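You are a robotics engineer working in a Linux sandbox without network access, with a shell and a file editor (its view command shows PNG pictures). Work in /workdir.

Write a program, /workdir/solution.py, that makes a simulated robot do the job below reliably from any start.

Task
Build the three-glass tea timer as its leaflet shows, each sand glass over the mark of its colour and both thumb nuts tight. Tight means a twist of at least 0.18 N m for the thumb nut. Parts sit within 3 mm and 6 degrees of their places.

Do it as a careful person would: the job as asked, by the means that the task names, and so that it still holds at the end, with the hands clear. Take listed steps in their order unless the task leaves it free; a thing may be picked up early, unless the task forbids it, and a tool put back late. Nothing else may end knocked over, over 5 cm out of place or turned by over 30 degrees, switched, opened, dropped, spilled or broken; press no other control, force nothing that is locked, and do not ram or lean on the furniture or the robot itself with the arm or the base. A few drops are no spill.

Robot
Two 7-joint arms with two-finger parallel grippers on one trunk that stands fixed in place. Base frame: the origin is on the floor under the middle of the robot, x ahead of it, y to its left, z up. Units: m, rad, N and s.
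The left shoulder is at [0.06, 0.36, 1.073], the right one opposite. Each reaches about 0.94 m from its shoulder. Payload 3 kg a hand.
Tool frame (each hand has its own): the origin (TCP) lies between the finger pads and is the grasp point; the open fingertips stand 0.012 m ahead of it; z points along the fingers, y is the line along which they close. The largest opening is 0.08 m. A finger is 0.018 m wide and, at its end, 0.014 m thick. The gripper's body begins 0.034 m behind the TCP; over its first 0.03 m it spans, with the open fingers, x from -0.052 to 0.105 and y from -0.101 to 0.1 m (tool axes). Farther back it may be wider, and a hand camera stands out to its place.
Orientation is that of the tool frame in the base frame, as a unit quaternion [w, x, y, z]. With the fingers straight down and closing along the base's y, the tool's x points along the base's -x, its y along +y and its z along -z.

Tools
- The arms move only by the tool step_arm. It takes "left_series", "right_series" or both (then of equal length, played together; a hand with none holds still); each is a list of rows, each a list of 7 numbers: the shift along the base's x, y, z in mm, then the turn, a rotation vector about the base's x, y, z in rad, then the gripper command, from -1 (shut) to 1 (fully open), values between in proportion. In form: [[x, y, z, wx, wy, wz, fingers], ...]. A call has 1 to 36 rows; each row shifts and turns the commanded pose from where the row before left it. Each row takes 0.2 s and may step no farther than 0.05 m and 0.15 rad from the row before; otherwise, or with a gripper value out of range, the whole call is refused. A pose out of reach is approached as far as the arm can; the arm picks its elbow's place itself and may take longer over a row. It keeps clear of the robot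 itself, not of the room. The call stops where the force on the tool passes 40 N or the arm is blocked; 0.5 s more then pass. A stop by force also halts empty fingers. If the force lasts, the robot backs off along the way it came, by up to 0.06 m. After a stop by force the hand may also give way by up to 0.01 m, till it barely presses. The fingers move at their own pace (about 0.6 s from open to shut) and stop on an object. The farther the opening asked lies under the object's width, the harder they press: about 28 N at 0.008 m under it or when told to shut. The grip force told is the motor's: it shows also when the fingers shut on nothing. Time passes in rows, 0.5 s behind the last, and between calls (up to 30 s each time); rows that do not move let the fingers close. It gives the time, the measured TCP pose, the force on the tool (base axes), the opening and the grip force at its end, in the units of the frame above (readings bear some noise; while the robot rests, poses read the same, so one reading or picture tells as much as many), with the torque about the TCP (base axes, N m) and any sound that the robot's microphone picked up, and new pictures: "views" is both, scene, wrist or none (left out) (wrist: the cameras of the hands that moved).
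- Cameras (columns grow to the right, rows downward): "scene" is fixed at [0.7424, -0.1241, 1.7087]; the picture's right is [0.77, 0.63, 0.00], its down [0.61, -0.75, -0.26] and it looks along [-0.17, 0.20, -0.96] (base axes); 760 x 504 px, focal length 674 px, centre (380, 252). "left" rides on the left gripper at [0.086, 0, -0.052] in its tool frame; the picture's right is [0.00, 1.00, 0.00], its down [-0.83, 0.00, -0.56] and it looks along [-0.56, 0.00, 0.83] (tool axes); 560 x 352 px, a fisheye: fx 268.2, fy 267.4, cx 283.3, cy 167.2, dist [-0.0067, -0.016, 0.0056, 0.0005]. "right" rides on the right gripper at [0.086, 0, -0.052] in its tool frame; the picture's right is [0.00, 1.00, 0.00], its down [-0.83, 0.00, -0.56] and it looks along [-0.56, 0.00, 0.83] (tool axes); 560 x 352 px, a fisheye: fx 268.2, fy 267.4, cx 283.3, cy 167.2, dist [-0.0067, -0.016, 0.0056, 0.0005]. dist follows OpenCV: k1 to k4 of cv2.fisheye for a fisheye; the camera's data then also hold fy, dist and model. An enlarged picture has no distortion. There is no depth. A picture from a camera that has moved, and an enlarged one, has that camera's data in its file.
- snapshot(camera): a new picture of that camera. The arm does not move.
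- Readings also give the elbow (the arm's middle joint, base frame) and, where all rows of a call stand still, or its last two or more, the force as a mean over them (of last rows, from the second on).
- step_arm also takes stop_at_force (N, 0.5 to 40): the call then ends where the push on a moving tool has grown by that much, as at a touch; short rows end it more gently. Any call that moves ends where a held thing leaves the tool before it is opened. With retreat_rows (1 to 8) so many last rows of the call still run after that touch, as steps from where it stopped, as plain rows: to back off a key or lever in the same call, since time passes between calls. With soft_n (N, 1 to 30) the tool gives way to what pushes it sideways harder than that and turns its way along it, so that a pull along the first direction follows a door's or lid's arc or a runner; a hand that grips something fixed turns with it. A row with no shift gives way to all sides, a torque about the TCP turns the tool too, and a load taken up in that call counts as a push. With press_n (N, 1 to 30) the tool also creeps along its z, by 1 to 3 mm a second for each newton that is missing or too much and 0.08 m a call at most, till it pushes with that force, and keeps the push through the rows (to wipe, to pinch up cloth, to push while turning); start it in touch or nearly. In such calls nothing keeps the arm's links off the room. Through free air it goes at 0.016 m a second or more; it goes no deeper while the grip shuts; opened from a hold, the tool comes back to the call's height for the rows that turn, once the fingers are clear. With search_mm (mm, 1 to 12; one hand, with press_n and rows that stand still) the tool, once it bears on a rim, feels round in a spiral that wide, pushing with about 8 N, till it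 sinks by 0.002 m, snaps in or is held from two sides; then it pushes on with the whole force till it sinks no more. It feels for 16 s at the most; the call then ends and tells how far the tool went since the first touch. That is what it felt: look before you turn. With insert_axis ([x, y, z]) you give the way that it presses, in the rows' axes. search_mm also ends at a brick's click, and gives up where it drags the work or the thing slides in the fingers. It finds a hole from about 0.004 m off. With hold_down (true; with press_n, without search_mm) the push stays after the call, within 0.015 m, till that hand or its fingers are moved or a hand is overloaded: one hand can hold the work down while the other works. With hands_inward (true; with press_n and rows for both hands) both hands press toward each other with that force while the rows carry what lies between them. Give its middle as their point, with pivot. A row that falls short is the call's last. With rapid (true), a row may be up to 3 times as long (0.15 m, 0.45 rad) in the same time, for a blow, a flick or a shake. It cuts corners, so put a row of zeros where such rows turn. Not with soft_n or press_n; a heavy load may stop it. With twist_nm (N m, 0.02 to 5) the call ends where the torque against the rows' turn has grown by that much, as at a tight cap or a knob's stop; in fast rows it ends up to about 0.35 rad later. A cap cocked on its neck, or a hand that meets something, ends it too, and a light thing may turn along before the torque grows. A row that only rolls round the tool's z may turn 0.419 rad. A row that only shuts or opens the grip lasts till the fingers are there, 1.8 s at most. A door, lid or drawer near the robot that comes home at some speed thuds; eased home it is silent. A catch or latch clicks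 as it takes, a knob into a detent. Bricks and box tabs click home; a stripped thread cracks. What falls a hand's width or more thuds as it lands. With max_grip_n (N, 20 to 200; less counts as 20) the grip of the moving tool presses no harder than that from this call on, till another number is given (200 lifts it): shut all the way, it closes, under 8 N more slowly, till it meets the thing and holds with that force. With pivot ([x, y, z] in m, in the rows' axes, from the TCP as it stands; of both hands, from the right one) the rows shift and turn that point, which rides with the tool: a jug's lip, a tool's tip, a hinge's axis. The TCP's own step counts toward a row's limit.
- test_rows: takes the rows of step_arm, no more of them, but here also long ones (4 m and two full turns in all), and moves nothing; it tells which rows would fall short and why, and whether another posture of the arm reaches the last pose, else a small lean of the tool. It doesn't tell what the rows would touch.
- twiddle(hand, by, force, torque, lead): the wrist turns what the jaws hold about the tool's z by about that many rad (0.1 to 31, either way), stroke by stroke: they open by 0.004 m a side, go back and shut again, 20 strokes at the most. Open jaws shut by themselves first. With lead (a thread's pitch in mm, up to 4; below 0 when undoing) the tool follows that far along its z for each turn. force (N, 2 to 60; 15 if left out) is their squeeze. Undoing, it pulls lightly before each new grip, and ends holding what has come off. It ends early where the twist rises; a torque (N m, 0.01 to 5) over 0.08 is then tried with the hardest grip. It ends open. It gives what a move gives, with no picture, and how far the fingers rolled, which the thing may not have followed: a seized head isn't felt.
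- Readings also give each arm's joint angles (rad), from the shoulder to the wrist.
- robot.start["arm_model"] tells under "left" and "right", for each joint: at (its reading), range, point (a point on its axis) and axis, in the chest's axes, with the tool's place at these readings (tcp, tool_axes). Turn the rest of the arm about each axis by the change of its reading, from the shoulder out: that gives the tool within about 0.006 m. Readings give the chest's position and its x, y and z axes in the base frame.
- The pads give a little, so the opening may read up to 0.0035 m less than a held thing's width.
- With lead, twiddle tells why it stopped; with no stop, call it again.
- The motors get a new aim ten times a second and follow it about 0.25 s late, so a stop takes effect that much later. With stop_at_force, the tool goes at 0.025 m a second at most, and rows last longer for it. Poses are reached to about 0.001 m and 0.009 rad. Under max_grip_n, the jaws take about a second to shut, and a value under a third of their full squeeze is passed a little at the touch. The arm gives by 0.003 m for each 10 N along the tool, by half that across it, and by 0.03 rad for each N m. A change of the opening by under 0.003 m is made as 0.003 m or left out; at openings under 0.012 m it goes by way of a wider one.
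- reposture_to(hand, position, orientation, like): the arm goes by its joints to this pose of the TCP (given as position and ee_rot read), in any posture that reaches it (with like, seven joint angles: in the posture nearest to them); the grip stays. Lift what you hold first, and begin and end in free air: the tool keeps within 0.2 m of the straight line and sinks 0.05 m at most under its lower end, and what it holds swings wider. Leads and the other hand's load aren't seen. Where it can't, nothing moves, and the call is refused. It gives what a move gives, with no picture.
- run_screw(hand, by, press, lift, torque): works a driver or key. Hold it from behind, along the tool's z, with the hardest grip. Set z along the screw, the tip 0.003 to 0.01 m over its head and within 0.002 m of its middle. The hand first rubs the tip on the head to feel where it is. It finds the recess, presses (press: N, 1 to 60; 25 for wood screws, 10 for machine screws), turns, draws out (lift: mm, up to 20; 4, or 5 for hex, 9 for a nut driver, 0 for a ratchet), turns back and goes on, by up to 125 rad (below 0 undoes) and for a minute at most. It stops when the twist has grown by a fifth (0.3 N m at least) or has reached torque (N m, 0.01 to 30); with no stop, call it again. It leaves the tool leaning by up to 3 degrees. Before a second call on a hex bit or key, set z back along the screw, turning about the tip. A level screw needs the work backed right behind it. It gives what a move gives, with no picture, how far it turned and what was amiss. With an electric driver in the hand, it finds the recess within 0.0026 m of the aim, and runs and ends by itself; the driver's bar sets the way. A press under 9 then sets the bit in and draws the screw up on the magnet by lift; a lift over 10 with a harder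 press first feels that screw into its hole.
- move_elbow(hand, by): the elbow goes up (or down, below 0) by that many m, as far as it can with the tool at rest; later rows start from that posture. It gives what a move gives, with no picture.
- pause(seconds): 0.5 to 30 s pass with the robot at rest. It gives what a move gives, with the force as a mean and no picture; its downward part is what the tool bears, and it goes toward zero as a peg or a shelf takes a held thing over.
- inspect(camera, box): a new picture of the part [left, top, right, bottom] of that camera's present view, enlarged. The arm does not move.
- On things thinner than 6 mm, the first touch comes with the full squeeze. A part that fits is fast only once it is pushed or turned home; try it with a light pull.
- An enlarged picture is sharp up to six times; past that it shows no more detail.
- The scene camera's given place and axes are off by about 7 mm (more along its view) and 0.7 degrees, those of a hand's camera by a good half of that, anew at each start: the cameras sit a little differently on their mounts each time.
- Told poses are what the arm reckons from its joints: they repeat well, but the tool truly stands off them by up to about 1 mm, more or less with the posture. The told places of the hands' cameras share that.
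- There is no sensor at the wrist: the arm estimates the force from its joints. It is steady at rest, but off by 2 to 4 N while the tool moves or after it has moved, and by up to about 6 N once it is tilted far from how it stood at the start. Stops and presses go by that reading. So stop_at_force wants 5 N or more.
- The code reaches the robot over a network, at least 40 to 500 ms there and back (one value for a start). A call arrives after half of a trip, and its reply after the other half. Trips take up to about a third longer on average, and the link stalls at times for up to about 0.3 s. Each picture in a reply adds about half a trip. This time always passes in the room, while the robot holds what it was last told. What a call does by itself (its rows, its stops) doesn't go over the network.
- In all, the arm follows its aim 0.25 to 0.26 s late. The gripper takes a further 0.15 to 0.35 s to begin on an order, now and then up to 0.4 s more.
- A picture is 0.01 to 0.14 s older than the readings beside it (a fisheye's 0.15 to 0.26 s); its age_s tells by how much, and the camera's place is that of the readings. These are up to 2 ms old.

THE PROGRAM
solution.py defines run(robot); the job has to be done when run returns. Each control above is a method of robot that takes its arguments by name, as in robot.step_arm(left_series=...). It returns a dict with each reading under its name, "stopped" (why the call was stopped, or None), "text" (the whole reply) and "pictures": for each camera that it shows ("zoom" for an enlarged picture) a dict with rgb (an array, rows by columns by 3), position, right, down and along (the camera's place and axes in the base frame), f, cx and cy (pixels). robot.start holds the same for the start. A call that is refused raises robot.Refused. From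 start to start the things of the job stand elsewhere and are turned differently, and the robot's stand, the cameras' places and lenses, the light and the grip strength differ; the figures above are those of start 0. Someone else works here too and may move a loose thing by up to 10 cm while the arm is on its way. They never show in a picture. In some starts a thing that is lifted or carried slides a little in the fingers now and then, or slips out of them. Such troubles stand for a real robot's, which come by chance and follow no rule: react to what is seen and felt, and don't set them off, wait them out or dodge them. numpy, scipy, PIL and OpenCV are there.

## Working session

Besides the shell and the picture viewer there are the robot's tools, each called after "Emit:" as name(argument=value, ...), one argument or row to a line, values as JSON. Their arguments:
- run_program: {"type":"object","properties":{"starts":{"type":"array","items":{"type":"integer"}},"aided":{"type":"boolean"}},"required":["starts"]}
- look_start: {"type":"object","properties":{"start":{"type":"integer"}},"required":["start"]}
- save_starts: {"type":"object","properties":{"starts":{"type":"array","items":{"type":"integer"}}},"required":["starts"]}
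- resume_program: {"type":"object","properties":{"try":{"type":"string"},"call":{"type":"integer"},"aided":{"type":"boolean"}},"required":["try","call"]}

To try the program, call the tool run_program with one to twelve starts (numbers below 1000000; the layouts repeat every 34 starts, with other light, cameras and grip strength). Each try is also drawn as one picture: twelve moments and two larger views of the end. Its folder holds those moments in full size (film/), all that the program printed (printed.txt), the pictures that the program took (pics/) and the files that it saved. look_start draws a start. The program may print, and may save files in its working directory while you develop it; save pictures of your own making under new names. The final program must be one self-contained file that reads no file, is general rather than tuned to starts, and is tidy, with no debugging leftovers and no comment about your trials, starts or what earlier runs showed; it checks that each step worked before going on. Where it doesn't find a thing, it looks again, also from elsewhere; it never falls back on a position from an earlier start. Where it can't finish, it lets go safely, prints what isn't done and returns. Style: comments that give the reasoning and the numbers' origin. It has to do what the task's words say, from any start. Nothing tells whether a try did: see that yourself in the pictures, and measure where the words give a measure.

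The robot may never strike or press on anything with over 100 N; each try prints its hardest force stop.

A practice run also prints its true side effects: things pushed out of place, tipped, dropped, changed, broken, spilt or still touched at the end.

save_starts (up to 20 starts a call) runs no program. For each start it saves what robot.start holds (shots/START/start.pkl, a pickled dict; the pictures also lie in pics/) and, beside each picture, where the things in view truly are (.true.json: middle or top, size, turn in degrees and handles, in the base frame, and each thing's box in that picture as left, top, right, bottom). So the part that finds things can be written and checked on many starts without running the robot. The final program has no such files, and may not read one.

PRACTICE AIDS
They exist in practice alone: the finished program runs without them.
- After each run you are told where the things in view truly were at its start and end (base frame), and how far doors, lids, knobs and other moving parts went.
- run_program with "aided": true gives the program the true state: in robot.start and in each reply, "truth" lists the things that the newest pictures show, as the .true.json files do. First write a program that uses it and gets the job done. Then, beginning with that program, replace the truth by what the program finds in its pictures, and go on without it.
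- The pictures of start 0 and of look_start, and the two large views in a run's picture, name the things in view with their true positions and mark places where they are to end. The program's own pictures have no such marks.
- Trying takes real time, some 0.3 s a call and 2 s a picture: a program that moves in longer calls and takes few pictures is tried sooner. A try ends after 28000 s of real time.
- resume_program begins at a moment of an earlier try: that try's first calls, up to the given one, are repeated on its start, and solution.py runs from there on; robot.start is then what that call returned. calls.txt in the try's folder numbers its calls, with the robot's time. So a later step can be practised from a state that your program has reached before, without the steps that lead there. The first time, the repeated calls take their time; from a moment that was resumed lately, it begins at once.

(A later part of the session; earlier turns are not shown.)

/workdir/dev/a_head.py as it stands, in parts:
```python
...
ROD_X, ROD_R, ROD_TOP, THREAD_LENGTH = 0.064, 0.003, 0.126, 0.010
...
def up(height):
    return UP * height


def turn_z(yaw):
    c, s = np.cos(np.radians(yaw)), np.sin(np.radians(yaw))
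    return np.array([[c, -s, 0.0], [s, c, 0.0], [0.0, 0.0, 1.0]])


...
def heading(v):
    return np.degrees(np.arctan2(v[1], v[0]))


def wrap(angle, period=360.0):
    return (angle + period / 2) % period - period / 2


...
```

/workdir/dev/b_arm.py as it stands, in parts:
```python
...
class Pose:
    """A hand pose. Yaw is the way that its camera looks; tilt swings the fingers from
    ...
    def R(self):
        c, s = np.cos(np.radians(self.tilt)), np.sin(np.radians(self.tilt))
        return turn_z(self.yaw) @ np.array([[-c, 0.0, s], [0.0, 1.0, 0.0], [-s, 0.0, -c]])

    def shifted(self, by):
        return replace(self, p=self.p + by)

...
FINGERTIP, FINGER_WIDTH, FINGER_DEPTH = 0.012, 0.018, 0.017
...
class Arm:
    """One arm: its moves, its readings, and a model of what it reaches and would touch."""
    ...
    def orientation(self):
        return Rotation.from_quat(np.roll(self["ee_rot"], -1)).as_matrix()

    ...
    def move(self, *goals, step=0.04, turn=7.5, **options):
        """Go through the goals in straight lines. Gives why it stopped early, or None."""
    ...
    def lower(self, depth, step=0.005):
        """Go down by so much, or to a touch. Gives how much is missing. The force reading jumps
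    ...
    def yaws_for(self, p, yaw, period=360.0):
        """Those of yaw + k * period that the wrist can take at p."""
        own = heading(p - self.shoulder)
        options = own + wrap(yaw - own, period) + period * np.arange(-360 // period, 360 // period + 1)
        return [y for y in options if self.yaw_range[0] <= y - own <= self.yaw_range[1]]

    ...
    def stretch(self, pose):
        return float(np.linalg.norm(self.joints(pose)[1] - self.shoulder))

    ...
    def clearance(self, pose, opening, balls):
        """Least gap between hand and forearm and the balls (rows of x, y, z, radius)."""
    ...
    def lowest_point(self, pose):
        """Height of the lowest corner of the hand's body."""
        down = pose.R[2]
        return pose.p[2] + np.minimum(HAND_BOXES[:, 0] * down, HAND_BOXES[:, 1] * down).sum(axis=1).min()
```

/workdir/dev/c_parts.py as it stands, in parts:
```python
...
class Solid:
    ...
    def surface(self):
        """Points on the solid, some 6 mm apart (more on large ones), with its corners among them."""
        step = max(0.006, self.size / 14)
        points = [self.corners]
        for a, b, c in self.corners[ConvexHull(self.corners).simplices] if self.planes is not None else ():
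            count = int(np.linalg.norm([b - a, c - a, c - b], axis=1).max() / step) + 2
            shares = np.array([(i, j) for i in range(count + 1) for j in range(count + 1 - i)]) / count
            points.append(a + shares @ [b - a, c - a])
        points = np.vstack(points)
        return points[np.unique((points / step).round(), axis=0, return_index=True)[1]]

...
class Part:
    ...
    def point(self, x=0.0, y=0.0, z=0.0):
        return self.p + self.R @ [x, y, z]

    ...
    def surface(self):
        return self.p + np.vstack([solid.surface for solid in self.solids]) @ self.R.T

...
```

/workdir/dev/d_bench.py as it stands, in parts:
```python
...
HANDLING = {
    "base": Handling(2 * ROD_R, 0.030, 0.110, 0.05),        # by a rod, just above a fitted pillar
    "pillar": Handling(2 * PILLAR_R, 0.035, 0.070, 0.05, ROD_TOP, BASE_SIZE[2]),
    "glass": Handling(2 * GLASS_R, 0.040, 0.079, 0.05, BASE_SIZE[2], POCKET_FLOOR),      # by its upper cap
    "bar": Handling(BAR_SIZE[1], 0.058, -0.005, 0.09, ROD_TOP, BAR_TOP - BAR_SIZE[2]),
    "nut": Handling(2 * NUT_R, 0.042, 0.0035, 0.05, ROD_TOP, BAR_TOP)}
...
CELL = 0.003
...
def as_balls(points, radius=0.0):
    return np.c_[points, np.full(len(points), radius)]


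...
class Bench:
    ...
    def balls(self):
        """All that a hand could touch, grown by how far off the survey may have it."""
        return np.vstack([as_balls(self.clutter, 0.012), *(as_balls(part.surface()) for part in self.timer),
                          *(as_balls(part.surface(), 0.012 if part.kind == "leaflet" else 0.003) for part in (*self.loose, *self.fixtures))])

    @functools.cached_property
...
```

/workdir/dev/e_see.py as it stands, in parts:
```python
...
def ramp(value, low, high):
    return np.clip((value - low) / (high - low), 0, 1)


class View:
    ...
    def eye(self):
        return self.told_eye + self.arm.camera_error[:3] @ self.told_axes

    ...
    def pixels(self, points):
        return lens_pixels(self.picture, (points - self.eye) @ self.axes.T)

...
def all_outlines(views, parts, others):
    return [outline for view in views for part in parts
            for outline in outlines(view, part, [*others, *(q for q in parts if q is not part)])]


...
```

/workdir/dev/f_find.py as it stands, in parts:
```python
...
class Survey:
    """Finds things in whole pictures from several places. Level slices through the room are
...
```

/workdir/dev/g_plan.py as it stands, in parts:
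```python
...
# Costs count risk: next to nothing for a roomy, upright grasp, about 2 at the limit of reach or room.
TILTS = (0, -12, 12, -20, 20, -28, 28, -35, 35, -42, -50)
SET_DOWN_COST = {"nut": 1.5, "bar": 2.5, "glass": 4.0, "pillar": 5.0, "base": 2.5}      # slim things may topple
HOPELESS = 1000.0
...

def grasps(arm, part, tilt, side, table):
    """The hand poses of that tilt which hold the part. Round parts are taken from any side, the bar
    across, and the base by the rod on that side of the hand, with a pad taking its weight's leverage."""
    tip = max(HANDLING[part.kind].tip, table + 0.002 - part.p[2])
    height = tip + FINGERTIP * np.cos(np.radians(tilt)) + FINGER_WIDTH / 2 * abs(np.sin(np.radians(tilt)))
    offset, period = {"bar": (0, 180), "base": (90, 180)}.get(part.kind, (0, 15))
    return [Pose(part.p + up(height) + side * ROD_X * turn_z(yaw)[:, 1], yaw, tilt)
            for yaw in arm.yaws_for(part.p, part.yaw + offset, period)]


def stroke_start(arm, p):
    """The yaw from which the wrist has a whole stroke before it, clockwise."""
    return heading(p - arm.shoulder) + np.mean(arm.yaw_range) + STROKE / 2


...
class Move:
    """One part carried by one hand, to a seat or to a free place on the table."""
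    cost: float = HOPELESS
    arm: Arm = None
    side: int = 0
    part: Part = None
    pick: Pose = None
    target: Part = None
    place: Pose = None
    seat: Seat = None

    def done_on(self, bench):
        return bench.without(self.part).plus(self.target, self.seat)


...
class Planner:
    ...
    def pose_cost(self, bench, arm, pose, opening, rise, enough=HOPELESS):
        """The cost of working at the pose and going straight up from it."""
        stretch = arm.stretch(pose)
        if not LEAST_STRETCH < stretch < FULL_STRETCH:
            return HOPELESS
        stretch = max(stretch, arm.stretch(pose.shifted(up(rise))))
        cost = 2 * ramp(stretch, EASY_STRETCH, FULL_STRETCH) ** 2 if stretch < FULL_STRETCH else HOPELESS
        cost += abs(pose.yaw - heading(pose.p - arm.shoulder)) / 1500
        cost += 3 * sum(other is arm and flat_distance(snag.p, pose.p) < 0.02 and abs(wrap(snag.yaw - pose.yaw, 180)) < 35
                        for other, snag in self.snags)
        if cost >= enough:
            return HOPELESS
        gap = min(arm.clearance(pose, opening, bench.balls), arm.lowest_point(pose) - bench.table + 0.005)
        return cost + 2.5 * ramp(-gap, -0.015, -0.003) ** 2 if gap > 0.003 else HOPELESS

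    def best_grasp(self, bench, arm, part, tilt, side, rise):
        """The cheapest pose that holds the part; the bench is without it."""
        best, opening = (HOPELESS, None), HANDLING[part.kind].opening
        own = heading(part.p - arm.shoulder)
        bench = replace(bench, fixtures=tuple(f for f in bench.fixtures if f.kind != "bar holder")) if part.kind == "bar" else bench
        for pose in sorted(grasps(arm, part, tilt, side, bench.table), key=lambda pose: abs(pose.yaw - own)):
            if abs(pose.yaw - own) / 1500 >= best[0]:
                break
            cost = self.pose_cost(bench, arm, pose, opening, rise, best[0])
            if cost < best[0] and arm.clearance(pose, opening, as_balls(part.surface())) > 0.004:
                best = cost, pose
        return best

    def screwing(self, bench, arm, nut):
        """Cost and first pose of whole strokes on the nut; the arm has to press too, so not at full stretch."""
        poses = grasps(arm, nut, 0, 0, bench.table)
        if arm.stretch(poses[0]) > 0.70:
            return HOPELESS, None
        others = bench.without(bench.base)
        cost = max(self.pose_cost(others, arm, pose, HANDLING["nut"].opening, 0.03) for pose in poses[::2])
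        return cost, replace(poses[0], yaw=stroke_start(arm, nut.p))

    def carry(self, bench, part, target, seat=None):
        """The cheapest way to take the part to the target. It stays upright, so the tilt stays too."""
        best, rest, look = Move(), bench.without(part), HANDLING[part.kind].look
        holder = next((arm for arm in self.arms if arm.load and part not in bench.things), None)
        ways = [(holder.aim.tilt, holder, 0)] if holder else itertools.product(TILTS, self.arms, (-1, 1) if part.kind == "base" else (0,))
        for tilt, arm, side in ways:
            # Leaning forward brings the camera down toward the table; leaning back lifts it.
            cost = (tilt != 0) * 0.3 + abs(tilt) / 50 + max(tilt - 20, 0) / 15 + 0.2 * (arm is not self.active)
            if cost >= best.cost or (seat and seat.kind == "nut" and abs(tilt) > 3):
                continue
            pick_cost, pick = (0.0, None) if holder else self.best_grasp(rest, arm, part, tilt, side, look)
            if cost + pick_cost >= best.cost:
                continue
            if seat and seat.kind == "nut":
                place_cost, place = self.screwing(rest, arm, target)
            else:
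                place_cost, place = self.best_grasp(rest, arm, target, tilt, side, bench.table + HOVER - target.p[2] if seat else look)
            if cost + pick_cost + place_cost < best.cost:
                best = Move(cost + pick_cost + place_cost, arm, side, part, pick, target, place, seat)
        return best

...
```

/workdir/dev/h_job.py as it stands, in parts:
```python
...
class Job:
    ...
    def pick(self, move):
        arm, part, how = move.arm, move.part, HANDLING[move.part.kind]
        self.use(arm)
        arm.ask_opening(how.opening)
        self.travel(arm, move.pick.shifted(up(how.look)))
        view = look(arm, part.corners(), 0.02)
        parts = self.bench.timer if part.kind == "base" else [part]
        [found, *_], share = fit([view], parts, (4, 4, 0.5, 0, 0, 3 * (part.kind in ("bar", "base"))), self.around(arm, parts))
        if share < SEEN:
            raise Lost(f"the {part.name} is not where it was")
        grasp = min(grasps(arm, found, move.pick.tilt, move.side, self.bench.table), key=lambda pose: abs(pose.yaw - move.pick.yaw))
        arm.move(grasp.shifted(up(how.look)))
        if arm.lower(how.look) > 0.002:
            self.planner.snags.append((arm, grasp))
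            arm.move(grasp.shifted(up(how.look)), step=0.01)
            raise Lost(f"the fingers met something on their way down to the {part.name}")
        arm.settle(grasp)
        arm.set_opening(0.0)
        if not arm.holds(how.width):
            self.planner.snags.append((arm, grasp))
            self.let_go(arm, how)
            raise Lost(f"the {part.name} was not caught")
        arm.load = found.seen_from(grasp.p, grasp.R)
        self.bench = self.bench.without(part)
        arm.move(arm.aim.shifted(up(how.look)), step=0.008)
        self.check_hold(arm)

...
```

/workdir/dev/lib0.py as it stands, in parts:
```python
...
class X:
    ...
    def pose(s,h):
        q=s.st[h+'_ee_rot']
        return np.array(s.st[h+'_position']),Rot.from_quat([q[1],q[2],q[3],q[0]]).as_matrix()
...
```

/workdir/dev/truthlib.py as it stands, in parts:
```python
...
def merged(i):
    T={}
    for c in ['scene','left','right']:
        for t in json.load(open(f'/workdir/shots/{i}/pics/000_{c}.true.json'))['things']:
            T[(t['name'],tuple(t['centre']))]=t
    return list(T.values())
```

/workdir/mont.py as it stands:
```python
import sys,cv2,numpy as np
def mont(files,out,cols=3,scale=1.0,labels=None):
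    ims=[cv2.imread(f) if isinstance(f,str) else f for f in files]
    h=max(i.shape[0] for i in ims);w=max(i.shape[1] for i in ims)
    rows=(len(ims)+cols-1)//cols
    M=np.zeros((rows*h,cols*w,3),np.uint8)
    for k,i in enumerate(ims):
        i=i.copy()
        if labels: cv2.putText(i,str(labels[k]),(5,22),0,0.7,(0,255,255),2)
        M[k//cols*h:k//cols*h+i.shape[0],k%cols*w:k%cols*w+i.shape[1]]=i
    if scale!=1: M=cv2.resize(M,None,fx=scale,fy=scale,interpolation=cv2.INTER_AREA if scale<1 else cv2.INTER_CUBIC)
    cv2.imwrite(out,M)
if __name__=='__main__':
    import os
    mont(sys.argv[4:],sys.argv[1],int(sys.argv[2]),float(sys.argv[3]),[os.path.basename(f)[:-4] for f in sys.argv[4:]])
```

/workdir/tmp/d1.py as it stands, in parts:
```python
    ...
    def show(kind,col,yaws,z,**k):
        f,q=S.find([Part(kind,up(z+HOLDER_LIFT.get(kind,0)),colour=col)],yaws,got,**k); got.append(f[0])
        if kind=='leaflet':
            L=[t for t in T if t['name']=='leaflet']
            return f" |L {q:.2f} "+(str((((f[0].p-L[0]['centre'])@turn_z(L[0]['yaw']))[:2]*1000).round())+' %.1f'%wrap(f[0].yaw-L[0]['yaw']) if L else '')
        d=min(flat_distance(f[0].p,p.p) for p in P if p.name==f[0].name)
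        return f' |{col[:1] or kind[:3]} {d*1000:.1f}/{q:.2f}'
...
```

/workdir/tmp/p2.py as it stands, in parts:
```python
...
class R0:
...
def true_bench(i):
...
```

```bash
cd /workdir && (timeout 550 python3 tmp/p2.py $(seq 0 16) > tmp/o1.txt & timeout 550 python3 tmp/p2.py $(seq 17 33) > tmp/o2.txt; wait); cat tmp/o1.txt tmp/o2.txt
```

```text
 0 1s lpi:0.7 lpi/20:0.8 lgl:0.3 lgl:0.2 lgl:0.3 lba:0.1 lnu:0.7 lnu:0.1  [True, True]
 1 2s lba>:0.1(0.61,0.13,90) lpi:0.7 lpi/-20:0.9 lgl:0.3 lgl:0.3 lgl:0.3 lba:0.1 lnu:0.2 lnu:0.1  [True, True]
 2 3s lpi:0.7 lpi/20:0.8 lgl:0.3 lgl:0.2 lgl:0.3 lba:0.0 lnu:0.1 lnu>/12:2.1 lnu:0.1  [True, True]
 3 3s lba>:0.1(0.52,0.14,0) lpi:0.7 lpi/20:0.8 lgl:0.3 lgl:0.2 lgl:0.3 lba:0.0 lnu:0.1 lnu:0.1  [True, True]
 4 1s rpi/20:1.1 rpi/-42:1.4 rgl:0.3 rgl:0.3 rgl:0.3 rba:0.1 rnu:0.1 rnu:0.1  [True, True]
 5 18s lpi:0.7 lpi/-20:0.8 lgl:0.3 lgl:0.3 lgl:0.3 lba/-12:3.0 lnu>/12:2.2 rnu:0.9 rnu:0.1  [True, True]
 6 31s lpi/20:0.8 lpi/20:0.8 lgl:0.3 lgl:0.2 lgl:0.3 lba:0.1 lnu:0.1 rnu>/-35:2.9 lnu:0.3  [True, True]
 7 1s lpi:0.7 lpi/-28:1.0 lgl:0.3 lgl:0.3 lgl:0.3 lba:0.0 lnu:0.2 lnu:0.2  [True, True]
 8 44s lba>:0.0(0.51,0.05,0) lpi:0.7 lpi/20:0.8 lgl:0.3 lgl:0.2 lgl:0.3 lba/-12:2.3 lnu:0.3 lnu:0.2  [True, True]
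 9 1s lpi:0.7 lpi:0.7 lgl:0.3 lgl:0.3 lgl:0.3 lba:0.0 lnu:0.1 rnu>/20:2.5 rnu:0.1  [True, True]
10 1s lpi/-12:0.9 lpi/-28:1.0 lgl:0.3 lgl:0.3 lgl:0.3 lba:0.1 lnu:0.2 lnu:0.2  [True, True]
11 10s lpi/20:0.8 rpi:0.9 rgl:0.3 rgl:0.3 rgl:0.3 X  [True, True]
12 52s lba>:0.4(0.57,-0.01,90) lpi:0.7 lpi:0.7 lgl:0.3 lgl:0.4 lgl:0.3 lba:0.1 lnu:0.2 rnu>/20:3.0 rnu:0.2  [True, True]
13 33s lba>:0.1(0.60,-0.01,150) lpi/20:0.8 rpi/20:1.1 rgl:0.3 rgl:0.3 rgl:0.3 rba:0.1 rnu:0.1 lnu:0.4  [True, True]
14 24s lpi/20:0.8 rpi/20:1.0 lgl:0.5 lgl:0.2 lgl:0.3 lba:0.0 lnu:0.8 rnu>/-35:6.1 lnu:0.8  [True, True]
15 9s lba>:0.1(0.58,0.11,30) lpi:0.7 lpi:0.7 lgl:0.3 lgl:0.2 lgl:0.3 lba:0.1 rnu:2.1 rnu:0.1  [True, True]
16 7s lba>:0.1(0.49,0.23,150) lpi/20:0.9 lpi/-35:1.1 lgl:0.3 lgl:0.3 lgl:0.3 lba:0.8 lnu:0.1 lnu:0.1  [True, True]
17 26s lpi:0.7 lpi/20:0.8 lgl:0.3 lgl:0.2 lgl:0.3 lba:0.0 rnu>/-35:4.7 lnu:0.4 lnu:0.2  [True, True]
18 27s lba>:0.1(0.55,-0.01,150) lpi/20:0.8 lpi/-42:1.4 lgl:0.3 lgl:0.3 lgl:0.3 lba:0.0 rnu:1.0 rnu:0.1  [True, True]
19 17s lba>:0.0(0.58,0.00,0) rpi:0.9 rpi/20:1.0 rgl:0.4 rgl:0.2 rgl:0.3 rba:0.1 lnu>/-28:3.2 rnu:0.5 rnu:0.1  [True, True]
20 37s lba>:0.1(0.70,0.02,30) lpi/20:0.8 lpi/-35:1.2 lgl:0.3 lgl:0.2 lgl:0.3 lba:0.2 lnu:0.1 lnu:0.2  [True, True]
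21 8s lpi/20:1.2 lpi/-42:3.0 lgl:0.3 lgl:0.3 lgl:0.3 lba:0.1 rnu:0.7 rnu>/12:2.1 lnu:0.3  [True, True]
22 24s lba>:0.1(0.73,0.08,150) rpi/-28:1.3 rpi/-50:2.3 lgl:0.5 lgl:0.3 lgl:0.3 lba:0.0 lnu:0.7 lnu:0.1  [True, True]
23 24s lba>:0.1(0.48,0.10,0) lpi:0.7 lpi/20:0.8 lgl:0.3 lgl:0.2 lgl:0.3 lba:0.1 lnu:0.1 rnu>/20:3.0 rnu:0.1  [True, True]
24 missing ['green glass', 'red glass', 'pillar', 'pillar', 'bar', 'nut', 'nut']
24 5s lpi:0.7 lpi/20:0.8 lgl:0.3 X  [True, True]
25 1s lpi:0.7 lpi/20:0.9 lgl:0.4 lgl:0.3 lgl:0.4 lba:0.1 lnu:0.1 rnu:0.3  [True, True]
26 14s lpi:0.7 lpi:0.7 lgl:0.4 lgl:0.3 lgl:0.3 lba/-12:1.5 lnu:0.1 lnu>/20:2.2 lnu:0.1  [True, True]
27 1s lpi/20:0.8 rpi:0.9 rgl:0.3 rgl:0.2 rgl:0.3 rba:0.4 rnu:0.2 rnu:0.1  [True, True]
28 1s lpi:0.7 lpi:0.7 lgl:0.4 lgl:0.2 lgl:0.3 lba:0.1 lnu:0.1 lnu>/12:2.2 lnu:0.1  [True, True]
29 22s lba>:0.1(0.55,0.20,150) lpi/20:0.9 lpi/-35:1.2 lgl:0.3 lgl:0.3 lgl:0.3 lba:0.0 rnu:0.3 rnu:0.1  [True, True]
30 1s lpi/-20:0.9 rpi/20:1.1 rgl:0.3 rgl:0.2 rgl:0.3 rba:0.1 rnu:0.1 lnu:0.3  [True, True]
31 14s lpi/20:0.8 rpi/20:1.0 rgl:0.3 rgl:0.2 rgl:0.3 rba:0.1 rnu:0.2 X  [True, True]
32 6s rpi/20:1.0 lpi/-42:2.6 lgl:0.3 lgl:0.2 lgl:0.3 lba:0.0 lnu:1.8 lnu:0.2  [True, True]
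33 40s lba>:0.1(0.68,0.10,150) lpi:0.7 lpi/20:0.9 lgl:0.3 lgl:0.3 lgl:0.3 lba:0.0 lnu:0.5 rnu:0.3  [True, True]
```

```bash
cd /workdir && python3 - <<'EOF'
def sub(f,a,b,n=1):
    s=open(f).read(); assert a in s,(f,a); open(f,'w').write(s.replace(a,b,n))
sub('dev/g_plan.py','''cost + 2.5 * ramp(-gap, -0.015, -0.003) ** 2 if gap > 0.003 else HOPELESS''','''cost + 2.5 * ramp(-gap, -0.009, -0.003) ** 2 + 0.15 * ramp(-gap, -0.03, -0.009) if gap > 0.003 else HOPELESS''')
EOF
cat > tmp/p3.py <<'EOF'
__name__='x'; exec(open('/workdir/tmp/p2.py').read())
for i in range(34):
    r=R0(i); arms=[Arm(r,'left'),Arm(r,'right')]; b=true_bench(i); a=arms[0]
    L=[f for f in b.fixtures if f.kind=='leaflet']
    if not L: continue
    bar=[p for p in b.loose if p.kind=='bar'][0]
    pts=L[0].p+np.array([(x,t*0.14,t*0.265) for x in np.linspace(-.21,.21,85) for t in np.linspace(0,1,60)])@L[0].R.T
    o=[]
    for tilt in (0,-12,12,-25,25):
        o.append([round(1000*max(a.clearance(g.shifted(bar.R[:,0]*d),0.058,as_balls(pts)) for g in grasps(a,bar,tilt,0,0.73))) for d in (-0.03,0,0.03)])
    if o[0][1]<30: print(i,o)
for i in (6,14,17,19,21,22,31,32): print(i,[(t['name'][6:9],t['centre'][:2]) for t in merged(i) if 'bottle' in t['name'] or 'nut' in t['name'] or 'pillar' in t['name']])
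EOF
python3 tmp/p3.py; ls shots/11/pics
```

```text
5 [[14, 13, 12], [15, 13, 12], [15, 13, 12], [11, 10, 9], [11, 10, 9]]
8 [[10, 10, 16], [11, 15, 21], [11, 15, 21], [12, 18, 23], [12, 18, 23]]
11 [[0, 0, 4], [0, 1, 10], [0, 1, 10], [0, 6, 15], [0, 6, 15]]
26 [[41, 13, 0], [51, 22, 0], [51, 22, 0], [60, 31, 3], [60, 31, 3]]
6 [('pil', [0.795, 0.094]), ('pil', [0.854, 0.132]), ('nut', [0.824, 0.002]), ('nut', [0.697, -0.019])]
14 [('pil', [0.748, -0.087]), ('pil', [0.818, -0.083]), ('nut', [0.9, -0.118]), ('nut', [0.744, -0.007])]
17 [('pil', [0.641, -0.052]), ('pil', [0.699, -0.091]), ('nut', [0.855, -0.016]), ('nut', [0.755, 0.149])]
19 [('pil', [0.781, -0.084]), ('pil', [0.851, -0.08]), ('nut', [0.843, 0.041]), ('nut', [0.718, -0.042])]
21 [('pil', [0.832, 0.037]), ('pil', [0.902, 0.04]), ('nut', [0.727, -0.016]), ('nut', [0.778, -0.052])]
22 [('pil', [0.841, -0.043]), ('pil', [0.905, -0.07]), ('nut', [0.608, 0.044]), ('nut', [0.69, -0.052])]
31 [('pil', [0.748, -0.097]), ('pil', [0.818, -0.096]), ('nut', [0.668, -0.068]), ('nut', [0.882, -0.097])]
32 [('pil', [0.82, -0.022]), ('pil', [0.883, 0.01]), ('nut', [0.744, 0.195]), ('nut', [0.689, 0.207])]
000_left.json
000_left.png
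000_left.true.json
000_right.json
000_right.png
000_right.true.json
000_scene.json
000_scene.png
000_scene.true.json
```

```bash
cd /workdir && python3 mont.py tmp/m1.png 2 0.9 shots/11/pics/000_scene.png shots/31/pics/000_scene.png shots/14/pics/000_scene.png shots/5/pics/000_scene.png
```

```text
(no output)
```

View /workdir/tmp/m1.png

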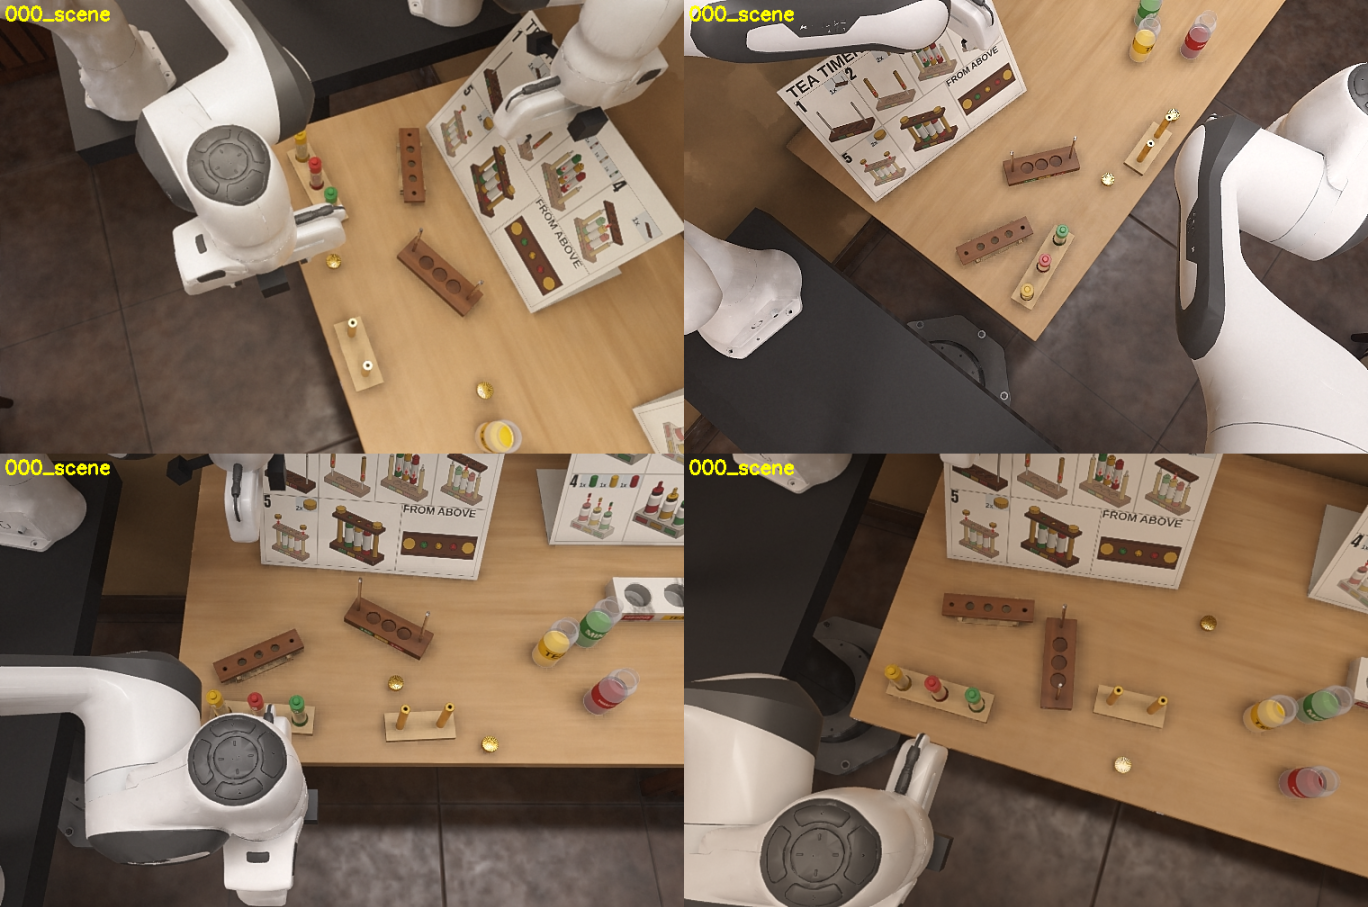

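```bash
cd /workdir && cat > tmp/p3.py <<'EOF'
__name__='x'; exec(open('/workdir/tmp/p2.py').read())
for i in (31,14,17,6,19):
    r=R0(i); arms=[Arm(r,'left'),Arm(r,'right')]; b=true_bench(i)
    nut=max([p for p in b.loose if p.kind=='nut'],key=lambda p:p.p[0]); print(i,nut.p)
    balls=as_balls(np.vstack([f.surface() for f in b.fixtures]+[p.surface() for p in b.timer]))
    for a in arms:
      for back in (0,0.005):
        o=''
        for tilt in range(-20,-46,-3):
            best=None
            for dy in (0,5,10):
              for g in grasps(a,replace(nut,R=turn_z(dy)),tilt,0,0.73):
                g=g.shifted(turn_z(g.yaw)[:,0]*back)
                s=max(a.stretch(g),a.stretch(g.shifted(up(0.03))))
                if s<0.716:
                    c=min(a.clearance(g,0.042,balls),a.lowest_point(g)-0.73)
                    if best is None or c>best[0]: best=(c,s,g.yaw-heading(g.p-a.shoulder))
            if best: o+=f' {tilt}:{best[0]*1000:.0f}mm,{best[1]:.3f},{best[2]:.0f}'
        if o: print('  ',a.name,back,o)
EOF
python3 tmp/p3.py
```

```text
31 [ 0.882 -0.097  0.73 ]
   right 0  -26:7mm,0.716,187 -29:7mm,0.711,187 -32:5mm,0.707,187 -35:3mm,0.703,187 -38:1mm,0.700,182 -41:0mm,0.708,147 -44:0mm,0.707,147
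   right 0.005  -26:5mm,0.711,187 -29:3mm,0.706,187 -32:1mm,0.702,182 -35:1mm,0.698,182 -38:0mm,0.707,147 -41:0mm,0.705,147 -44:0mm,0.703,147
14 [ 0.9   -0.118  0.73 ]
   right 0  -35:9mm,0.714,179 -38:8mm,0.711,179 -41:7mm,0.709,179 -44:5mm,0.708,179
   right 0.005  -32:12mm,0.712,179 -35:9mm,0.709,179 -38:7mm,0.706,179 -41:4mm,0.704,179 -44:2mm,0.703,174
17 [ 0.855 -0.016  0.73 ]
   left 0  -38:-46mm,0.716,-180 -41:-40mm,0.716,-195 -44:-40mm,0.713,-175
   left 0.005  -35:-38mm,0.715,-190 -38:-37mm,0.713,-195 -41:-39mm,0.711,-195 -44:-36mm,0.708,-175
   right 0  -29:22mm,0.714,172 -32:19mm,0.710,172 -35:16mm,0.711,157 -38:13mm,0.708,157 -41:9mm,0.706,157 -44:6mm,0.704,157
   right 0.005  -26:26mm,0.714,172 -29:22mm,0.709,172 -32:19mm,0.705,172 -35:16mm,0.707,156 -38:13mm,0.704,156 -41:9mm,0.702,156 -44:6mm,0.700,156
6 [0.824 0.002 0.73 ]
   left 0  -20:16mm,0.709,-180 -23:13mm,0.713,-145 -26:17mm,0.712,-140 -29:20mm,0.713,-135 -32:19mm,0.715,-130 -35:16mm,0.707,-135 -38:13mm,0.704,-135 -41:9mm,0.715,-125 -44:6mm,0.714,-125
   left 0.005  -20:15mm,0.715,-145 -23:19mm,0.713,-140 -26:22mm,0.713,-135 -29:22mm,0.715,-130 -32:19mm,0.706,-135 -35:16mm,0.704,-135 -38:13mm,0.714,-125 -41:9mm,0.713,-125 -44:6mm,0.711,-125
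   right 0  -20:28mm,0.712,195 -23:28mm,0.706,195 -26:26mm,0.699,190 -29:22mm,0.694,185 -32:19mm,0.690,185 -35:16mm,0.687,170 -38:13mm,0.685,170 -41:9mm,0.683,170 -44:6mm,0.683,170
   right 0.005  -20:29mm,0.707,195 -23:29mm,0.701,195 -26:26mm,0.694,185 -29:22mm,0.689,185 -32:19mm,0.686,170 -35:16mm,0.683,170 -38:13mm,0.680,170 -41:9mm,0.679,170 -44:6mm,0.678,170
19 [0.843 0.041 0.73 ]
   left 0  -20:-1mm,0.714,-158 -23:2mm,0.713,-148 -26:-4mm,0.708,-148 -29:-10mm,0.704,-148 -32:-13mm,0.700,-148 -35:-16mm,0.697,-148 -38:-17mm,0.694,-148 -41:-18mm,0.692,-148 -44:-17mm,0.682,-188
   left 0.005  -20:6mm,0.715,-148 -23:-0mm,0.709,-148 -26:-6mm,0.701,-153 -29:-10mm,0.697,-153 -32:-14mm,0.693,-153 -35:-17mm,0.693,-148 -38:-17mm,0.691,-148 -41:-17mm,0.689,-148 -44:-17mm,0.678,-188
   right 0  -41:6mm,0.715,193 -44:4mm,0.713,173
   right 0.005  -35:12mm,0.716,193 -38:8mm,0.713,193 -41:5mm,0.711,193 -44:6mm,0.709,173
```

```bash
cd /workdir && python3 - <<'EOF'
def sub(f,a,b,n=1):
    s=open(f).read(); assert a in s,(f,a); open(f,'w').write(s.replace(a,b,n))
g='dev/g_plan.py'
s=open(g).read(); a=s.index('def grasps'); b=s.index('def stroke_start')
s=s[:a]+'''def grasps(arm, part, tilt, offset, table):
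    """The hand poses of that tilt which hold the part, offset from its middle along and across the hand's
    view. Round parts are taken from any side, the bar across, and the base by a rod, closing along its length."""
    tip = max(HANDLING[part.kind].tip, table + 0.002 - part.p[2])
    height = tip + FINGERTIP * np.cos(np.radians(tilt)) + FINGER_WIDTH / 2 * abs(np.sin(np.radians(tilt)))
    yaws = arm.yaws_for(part.p, part.yaw + 90 * (part.kind == "base"), 180)
    if part.kind not in OFFSETS:
        yaws += arm.yaws_for(part.p, heading(part.p - arm.shoulder), 15)
    return [Pose(part.p + turn_z(yaw) @ [*offset, height], yaw, tilt) for yaw in yaws]


'''+s[b:]
s=s.replace('''TILTS = (0, -12, 12, -20, 20, -28, 28, -35, 35, -42, -50)''','''TILTS = (0, -12, 12, -20, 20, -28, 28, -33, -38, -44, -50)
OFFSETS = {"base": [(0, -ROD_X), (0, ROD_X)], "bar": [(x, 0) for x in (0, -0.025, 0.025, -0.05, 0.05)]}
CENTRED = (0, 0)''')
s=s.replace('    side: int = 0\n','    offset: tuple = CENTRED\n')
s=s.replace('def best_grasp(self, bench, arm, part, tilt, side, rise)','def best_grasp(self, bench, arm, part, tilt, offset, rise)').replace('grasps(arm, part, tilt, side, bench.table)','grasps(arm, part, tilt, offset, bench.table)')
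s=s.replace('grasps(arm, nut, 0, 0, bench.table)','grasps(arm, nut, 0, CENTRED, bench.table)')
s=s.replace('''[(holder.aim.tilt, holder, 0)] if holder else itertools.product(TILTS, self.arms, (-1, 1) if part.kind == "base" else (0,))
        for tilt, arm, side in ways:''','''[(holder.aim.tilt, holder, CENTRED)] if holder else itertools.product(TILTS, self.arms, OFFSETS.get(part.kind, [CENTRED]))
        for tilt, arm, offset in ways:''')
s=s.replace('+ max(tilt - 20, 0) / 15 + 0.2','+ max(tilt - 20, 0) / 15 + 25 * abs(offset[0]) + 0.2')
s=s.replace('tilt, side, look)','tilt, offset, look)').replace('target, tilt, side, bench','target, tilt, offset, bench').replace('arm, side, part, pick','arm, offset, part, pick')
s=s.replace('arm.lowest_point(pose) - bench.table + 0.005)','arm.lowest_point(pose) - bench.table - 0.003)')
s=s.replace('cost + 2.5 * ramp(-gap, -0.009, -0.003) ** 2 + 0.15 * ramp(-gap, -0.03, -0.009) if gap > 0.003','cost + 4 * ramp(-gap, -0.007, 0) ** 2 + 0.15 * ramp(-gap, -0.03, -0.007) if gap > 0')
open(g,'w').write(s)
sub('dev/d_bench.py','''        return np.vstack([as_balls(self.clutter, 0.012), *(as_balls(part.surface()) for part in self.timer),
                          *(as_balls(part.surface(), 0.012 if part.kind == "leaflet" else 0.003) for part in (*self.loose, *self.fixtures))])
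''','''        return np.vstack([as_balls(self.clutter, 0.01), *(as_balls(part.surface(), 0.005 if part.kind == "leaflet" else 0.002) for part in self.things)])
''')
sub('dev/c_parts.py','self.size / 14','self.size / 30')
sub('dev/h_job.py','move.pick.tilt, move.side,','move.pick.tilt, move.offset,')
sub('dev/h_job.py','grasps(arm, nut, 0, 0,','grasps(arm, nut, 0, CENTRED,')
EOF
sed -i "s/+f\":{m.cost:.1f}\"/+(f'@{m.offset[0]}' if m.offset[0] else '')+f\":{m.cost:.1f}\"/" tmp/p2.py
(timeout 550 python3 tmp/p2.py $(seq 0 16) > tmp/o1.txt & timeout 550 python3 tmp/p2.py $(seq 17 33) > tmp/o2.txt; wait); cat tmp/o1.txt tmp/o2.txt | sed 's/ \[True, True\]//'
```

```text
 0 1s lpi:0.2 lpi/12:0.7 lgl:0.2 lgl:0.2 lgl:0.2 lba:0.2 lnu:0.3 lnu:0.2 
 1 4s lba>:0.1(0.61,0.13,90) lpi:0.2 lpi/12:0.8 lgl:0.2 lgl:0.2 lgl:0.2 lba:0.2 lnu:0.3 lnu:0.2 
 2 5s lpi:0.5 lpi:0.2 lgl:0.2 lgl:0.2 lgl:0.1 lba:0.1 lnu:0.2 lnu>/-12:2.2 lnu:0.1 
 3 1s lpi:0.2 lpi/12:0.7 lgl:0.2 lgl:0.2 lgl:0.1 lba/-12@0.025:1.5 lnu:0.2 lnu:0.1 
 4 1s rpi/20:1.1 rpi/-38:1.4 rgl:0.2 rgl:0.2 rgl:0.2 rba:0.2 rnu:0.2 rnu:0.1 
 5 3s lpi:0.2 lpi/12:0.7 lgl:0.2 lgl:0.2 lgl:0.2 lba:0.3 lnu>/12:2.3 rnu:1.0 rnu:0.2 
 6 54s lpi:0.5 lpi/20:0.8 lgl:0.2 lgl:0.2 lgl:0.1 lba:0.2 lnu:0.1 rnu>/-33:3.1 lnu:0.4 
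 7 1s lpi:0.2 lpi/20:1.0 lgl:0.2 lgl:0.2 lgl:0.1 lba:0.1 lnu:0.2 lnu:0.2 
 8 22s lba>:0.0(0.57,0.06,90) lpi:0.2 lpi/12:0.7 lgl:0.2 lgl:0.2 lgl:0.2 lba:0.5 lnu:0.5 lnu:0.3 
 9 4s lpi:0.2 lpi:0.2 lgl:0.2 lgl:0.2 lgl:0.1 lba:0.1 rnu>/20:2.7 lnu:0.3 lnu:0.1 
10 1s rpi:0.4 rpi:0.3 rgl:0.2 rgl:0.2 rgl:0.2 rba:0.2 rnu:0.2 lnu:0.4 
11 26s lba>:0.1(0.63,0.01,0) rpi:0.4 rpi:0.2 rgl:0.2 rgl:0.2 rgl:0.1 rba@0.05:1.6 rnu:0.2 lnu>/-28:3.0 lnu:0.1 
12 52s lba>:0.4(0.57,-0.07,90) lpi:0.2 lpi:0.2 lgl:0.2 lgl:0.2 lgl:0.2 lba:0.2 rnu>/12:2.6 rnu:0.2 rnu:0.1 
13 1s rpi:0.4 rpi/20:0.8 rgl:0.2 rgl:0.2 rgl:0.2 rba:0.2 rnu:0.3 lnu:0.4 
14 34s lpi/20:0.8 rpi/12:0.9 lgl:0.4 lgl:0.2 lgl:0.1 lba:0.1 rnu>/-38:4.7 lnu:1.0 lnu:0.6 
15 8s lba>:0.1(0.52,0.10,30) lpi:0.2 lpi:0.2 lgl:0.2 lgl:0.2 lgl:0.2 lba:0.2 rnu:2.2 rnu:0.2 
16 16s lba>:0.1(0.48,0.25,0) lpi/20:0.8 lpi/-33:1.2 lgl:0.2 lgl:0.2 lgl:0.1 lba:0.3 lnu:0.1 lnu:0.1 
17 37s lpi:0.2 rpi:0.4 rgl:0.2 rgl:0.2 rgl:0.2 rba:0.2 rnu>/-38:3.9 lnu:0.4 lnu:0.2 
18 23s lba>:0.1(0.55,-0.01,150) lpi/12:0.7 lpi/-38:1.5 lgl:0.2 lgl:0.2 lgl:0.1 lba:0.2 rnu:1.0 rnu:0.2 
19 27s lba>:0.0(0.58,0.00,0) rpi:0.4 rpi/20:1.0 rgl:0.2 rgl:0.2 rgl:0.1 rba:0.2 lnu>/-33:3.2 rnu:0.5 rnu:0.2 
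20 16s lba>:0.0(0.68,0.01,60) rpi:0.4 rpi/20:0.9 rgl:0.2 rgl:0.2 rgl:0.1 rba:0.3 rnu:0.1 lnu:0.5 
21 11s lpi/20:1.3 lpi/-44:3.1 lgl:0.2 lgl:0.2 lgl:0.1 lba:0.1 lnu:0.5 rnu:1.2 
22 33s lba>:0.1(0.72,0.08,150) rpi/-28:1.5 rpi/-50:2.4 lgl:0.4 lgl:0.2 lgl:0.1 lba:0.1 lnu:0.4 lnu:0.2 
23 42s lba>:0.1(0.46,0.06,120) lpi:0.2 lpi/12:0.7 lgl:0.2 lgl:0.2 lgl:0.2 lba:0.2 lnu:0.2 rnu>/-28:2.9 rnu:0.2 
24 missing ['green glass', 'red glass', 'pillar', 'pillar', 'bar', 'nut', 'nut']
24 5s lpi:0.2 lpi/12:0.7 lgl:0.2 X 
25 1s lpi:0.2 lpi/12:0.8 lgl:0.3 lgl:0.2 lgl:0.2 lba:0.2 lnu:0.1 rnu:0.3 
26 5s lpi:0.2 lpi:0.2 lgl:0.2 lgl:0.2 lgl:0.2 lba:0.3 rnu>/12:2.4 lnu:0.3 lnu:0.1 
27 1s rpi:0.4 rpi:0.2 rgl:0.2 rgl:0.2 rgl:0.2 rba:0.3 rnu:0.3 rnu:0.3 
28 1s lpi:0.2 lpi:0.2 lgl:0.2 lgl:0.2 lgl:0.2 lba:0.2 lnu:0.2 rnu>:1.9 lnu:0.3 
29 1s lpi/12:0.7 lpi/-38:1.3 lgl:0.2 lgl:0.2 lgl:0.2 lba:0.2 rnu:0.7 rnu:0.2 
30 1s lpi/12:0.7 rpi/20:1.1 rgl:0.2 rgl:0.2 rgl:0.2 rba:0.2 rnu:0.1 lnu:0.4 
31 22s rpi:0.4 rpi/12:0.7 rgl:0.2 rgl:0.2 rgl:0.2 rba:0.2 rnu:0.3 rnu>/-28:6.2 rnu:0.2 
32 1s rpi/20:1.0 lpi/-44:2.7 lgl:0.2 lgl:0.2 lgl:0.1 lba:0.1 lnu:0.4 lnu:0.2 
33 16s lba>:0.1(0.63,0.10,150) lpi:0.2 rpi:0.4 rgl:0.2 rgl:0.2 rgl:0.2 rba:0.2 rnu:0.7 rnu:0.2 
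```

```bash
cd /workdir && cat > dev/z_dev.py <<'EOF'


# ======== development wrapper
import sys, time, pickle, traceback, os
np.set_printoptions(suppress=True, precision=4, linewidth=200)
LOG = []; STATE = dict(t=0.0, n=0, calls=0, truth={}, job=None)
def log(*a):
    with open('log.txt', 'a') as f: f.write(f"[{STATE['t']:.0f} #{STATE['calls']}] " + ' '.join(str(x) for x in a) + '\n')
_call = Arm.call
def call(self, control, **k):
    r = _call(self, control, **k); STATE['t'] = r.get('t', STATE['t']); STATE['calls'] += 1
    if r.get('truth'): STATE['truth'] = r['truth']
    if r.get('stopped'): log('   stop', self.name, self['position'], self['wrist_force'], r['stopped'][:70])
    txt = r.get('text', '')
    for line in txt.splitlines():
        if any(w in line.lower() for w in ('sound', 'heard', 'fell short', 'out of reach', 'thud', 'click', 'crack')): log('   text', line[:200])
    return r
Arm.call = call
NAMES = {'base': 'timer base', 'pillar': 'timer pillar', 'bar': 'timer top bar', 'nut': 'thumb nut'}
HALF = {'base': 0.063, 'pillar': 0.045, 'bar': 0.005, 'nut': 0.008, 'glass': 0.0525}
def vs_truth(p):
    if p.kind not in HALF: return ''
    n = NAMES.get(p.kind) or f'{p.colour} sand glass'; c = p.point(0, 0, HALF[p.kind])
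    T = [t for t in STATE['truth'] or [] if t['name'] == n]
    if not T: return ''
    t = min(T, key=lambda t: np.linalg.norm(c - t['centre']))
    return f"err {np.round(1000 * (c - t['centre']), 1)}" + (f" {wrap(p.yaw - t['yaw'], 180):.1f}" if p.kind in ('base', 'bar') else '') + (f" tilt {t['tilt']}" if t.get('tilt') else '')
def overlay(view, parts, others):
    im = (np.clip(view.rgb[:, :, ::-1] / 255, 0, 1) ** 0.7 * 255).astype(np.uint8).copy()
    for o in all_outlines([view], parts, others):
        for u in view.pixels(o.points): cv2.circle(im, tuple(int(v) for v in np.round(u * 16)), 12, (0, 255, 0), -1, cv2.LINE_AA, 4)
    return im
_fit = fit
def fit(views, parts, spread, others=(), pivot=None, frame=np.eye(3)):
    out, share = _fit(views, parts, spread, others, pivot, frame)
    who = sys._getframe(1).f_code.co_name
    if who not in ('find', 'calibrate'):
        STATE['n'] += 1; n = STATE['n']
        d = (out[0].p - parts[0].p) @ frame * 1000; r = np.degrees(Rotation.from_matrix(out[0].R @ parts[0].R.T).as_rotvec()) @ frame
        log(f'   fit{n} {who} {parts[0].name} {share:.2f} d {np.round(d, 1)} r {np.round(r, 1)}', vs_truth(out[0]))
        cv2.imwrite(f'fit{n:03d}.jpg', overlay(views[0], out, others))
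        v = views[0]
        pk = lambda L: [(q.kind, q.p, q.R, q.colour) for q in L]
        pic = dict(v.picture); pic['rgb'] = cv2.imencode('.jpg', pic['rgb'], [1, 97])[1]
        pickle.dump(dict(pic=pic, hand=v.arm.name, err=v.arm.camera_error, col=v.arm.table_colour, w=v.opening, parts=pk(parts), others=pk(others), spread=spread, pivot=pivot, frame=frame, truth=STATE['truth']), open(f'fit{n:03d}.pkl', 'wb'))
    return out, share
def traced(cls, name, show):
    f = getattr(cls, name)
    def g(self, *a, **k):
        t0 = time.process_time(); r = f(self, *a, **k); log(name, show(self, r, *a), f'cpu {time.process_time() - t0:.0f}' if time.process_time() - t0 > 3 else ''); return r
    setattr(cls, name, g)
def fm(m): return 'none' if m is None or m.arm is None else f"{m.arm.name} {m.part.name} {m.part.p} -> {m.seat or m.target.p} tilt {m.place.tilt:.0f} yaw {m.pick.yaw if m.pick else 0:.0f}>{m.place.yaw:.0f} off {m.offset} cost {m.cost:.1f}"
def before(cls, name, show):
    f = getattr(cls, name)
    def g(self, *a, **k):
        log('>', name, show(self, *a)); return f(self, *a, **k)
    setattr(cls, name, g)
before(Job, 'pick', lambda s, m: fm(m)); before(Job, 'fit_in', lambda s, m: ''); before(Job, 'put_down', lambda s, m: ''); before(Job, 'tighten', lambda s, m: m)
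before(Job, 'follow_timer', lambda s, m: '')
traced(Job, 'pick', lambda s, r, m: (m.arm['width'], m.arm['grip_force']))
traced(Job, 'read_marks', lambda s, r: s.bench.marks)
traced(Job, 'start_nut', lambda s, r, a, seat: (r, a['position']))
traced(Job, 'regrip', lambda s, r, a, seat: (a['position'], a['width'], a['grip_force'], round(s.turned[seat])))
traced(Job, 'turned_along', lambda s, r, a, seat, most: f"{r:.1f} of {most:.0f} z {a['position'][2]} turned {s.turned[seat]:.0f}")
traced(Job, 'mean_twist', lambda s, r, a: f"{r:.3f} {a['wrist_force']} z {a['position'][2]}")
traced(Job, 'pull_tight', lambda s, r, *a: f'{r:.3f}')
traced(Arm, 'lower', lambda s, r, d, **k: f"{d:.4f} missing {r:.4f} at {s['position']} F {s['wrist_force']}")
traced(Arm, 'settle', lambda s, r, pose, point=np.zeros(3): f"miss {np.round(1000 * (pose.p + pose.R @ point - s.position - s.orientation @ point), 1)} {np.round(np.degrees(Rotation.from_matrix(pose.R @ s.orientation.T).as_rotvec()), 1)}")
traced(Planner, 'base_move', lambda s, r, b: fm(r))
traced(Survey, 'find', lambda s, r, model, *a: f"{model[0].name} z {model[0].p[2]:.3f} {r[1]:.2f} " + (f"{r[0][0].p} {r[0][0].yaw:.0f}" if r[0] else ''))
_cal = calibrate
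def calibrate(arm, views, base):
    b, q = _cal(arm, views, base); log('calibrate', arm.name, f'{q:.2f}', arm.camera_error, b.p, vs_truth(b)); return b, q
_inv = Survey.inventory
def inventory(self, bench):
    b = _inv(self, bench); k = STATE['job'].surveys
    im = np.zeros((300, 400, 3), np.uint8); im[b.on_table > 0] = 80
    for pts, col in [(b.clutter, (0, 0, 255))] + [(p.surface(), (255, 128, 0) if p in b.fixtures else (0, 255, 0)) for p in b.things]:
        for x in pts: cv2.circle(im, (int((x[1] + 0.6) / CELL), int((x[0] - 0.2) / CELL)), int(col[2] > 0), col, -1)
    cv2.imwrite(f'map{k}.png', im)
    for i, v in enumerate(self.views): cv2.imwrite(f'survey{k}_{i}.jpg', overlay(v, [*b.timer, *b.loose], b.fixtures))
    pk = lambda L: [(q.kind, q.p, q.R, q.colour) for q in L]
    pickle.dump(dict(views=[dict(pic=v.picture, hand=v.arm.name, err=v.arm.camera_error, col=v.arm.table_colour, w=v.opening) for v in self.views], table=self.table, timer=pk(b.timer), fixtures=pk(b.fixtures), loose=pk(b.loose), filled=[(s.kind, s.x, s.colour) for s in b.filled], truth=STATE['truth']), open(f'survey{k}.pkl', 'wb'))
    return b
Survey.inventory = inventory
_init = Job.__init__
def init(self, robot): _init(self, robot); STATE['job'] = self
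Job.__init__ = init
_print = print
def print(*a): log('PRINT', *a); _print(f"[{STATE['t']:.0f}]", *a)
_run = run
def run(robot):
    try: _run(robot)
    except Exception: print(traceback.format_exc()[-700:])
EOF
cat > build.sh <<'EOF'
#!/bin/bash
cd /workdir/dev; cat a_head.py b_arm.py c_parts.py d_bench.py e_see.py f_find.py g_plan.py h_job.py > ../solution.py
[ "$1" = final ] || cat z_dev.py >> ../solution.py
python3 -m py_compile ../solution.py && wc -l ../solution.py
EOF
chmod +x build.sh; ./build.sh; python3 -m pyflakes solution.py 2>&1 | head
```

```text
1737 ../solution.py
python3.13: No module named pyflakes
```

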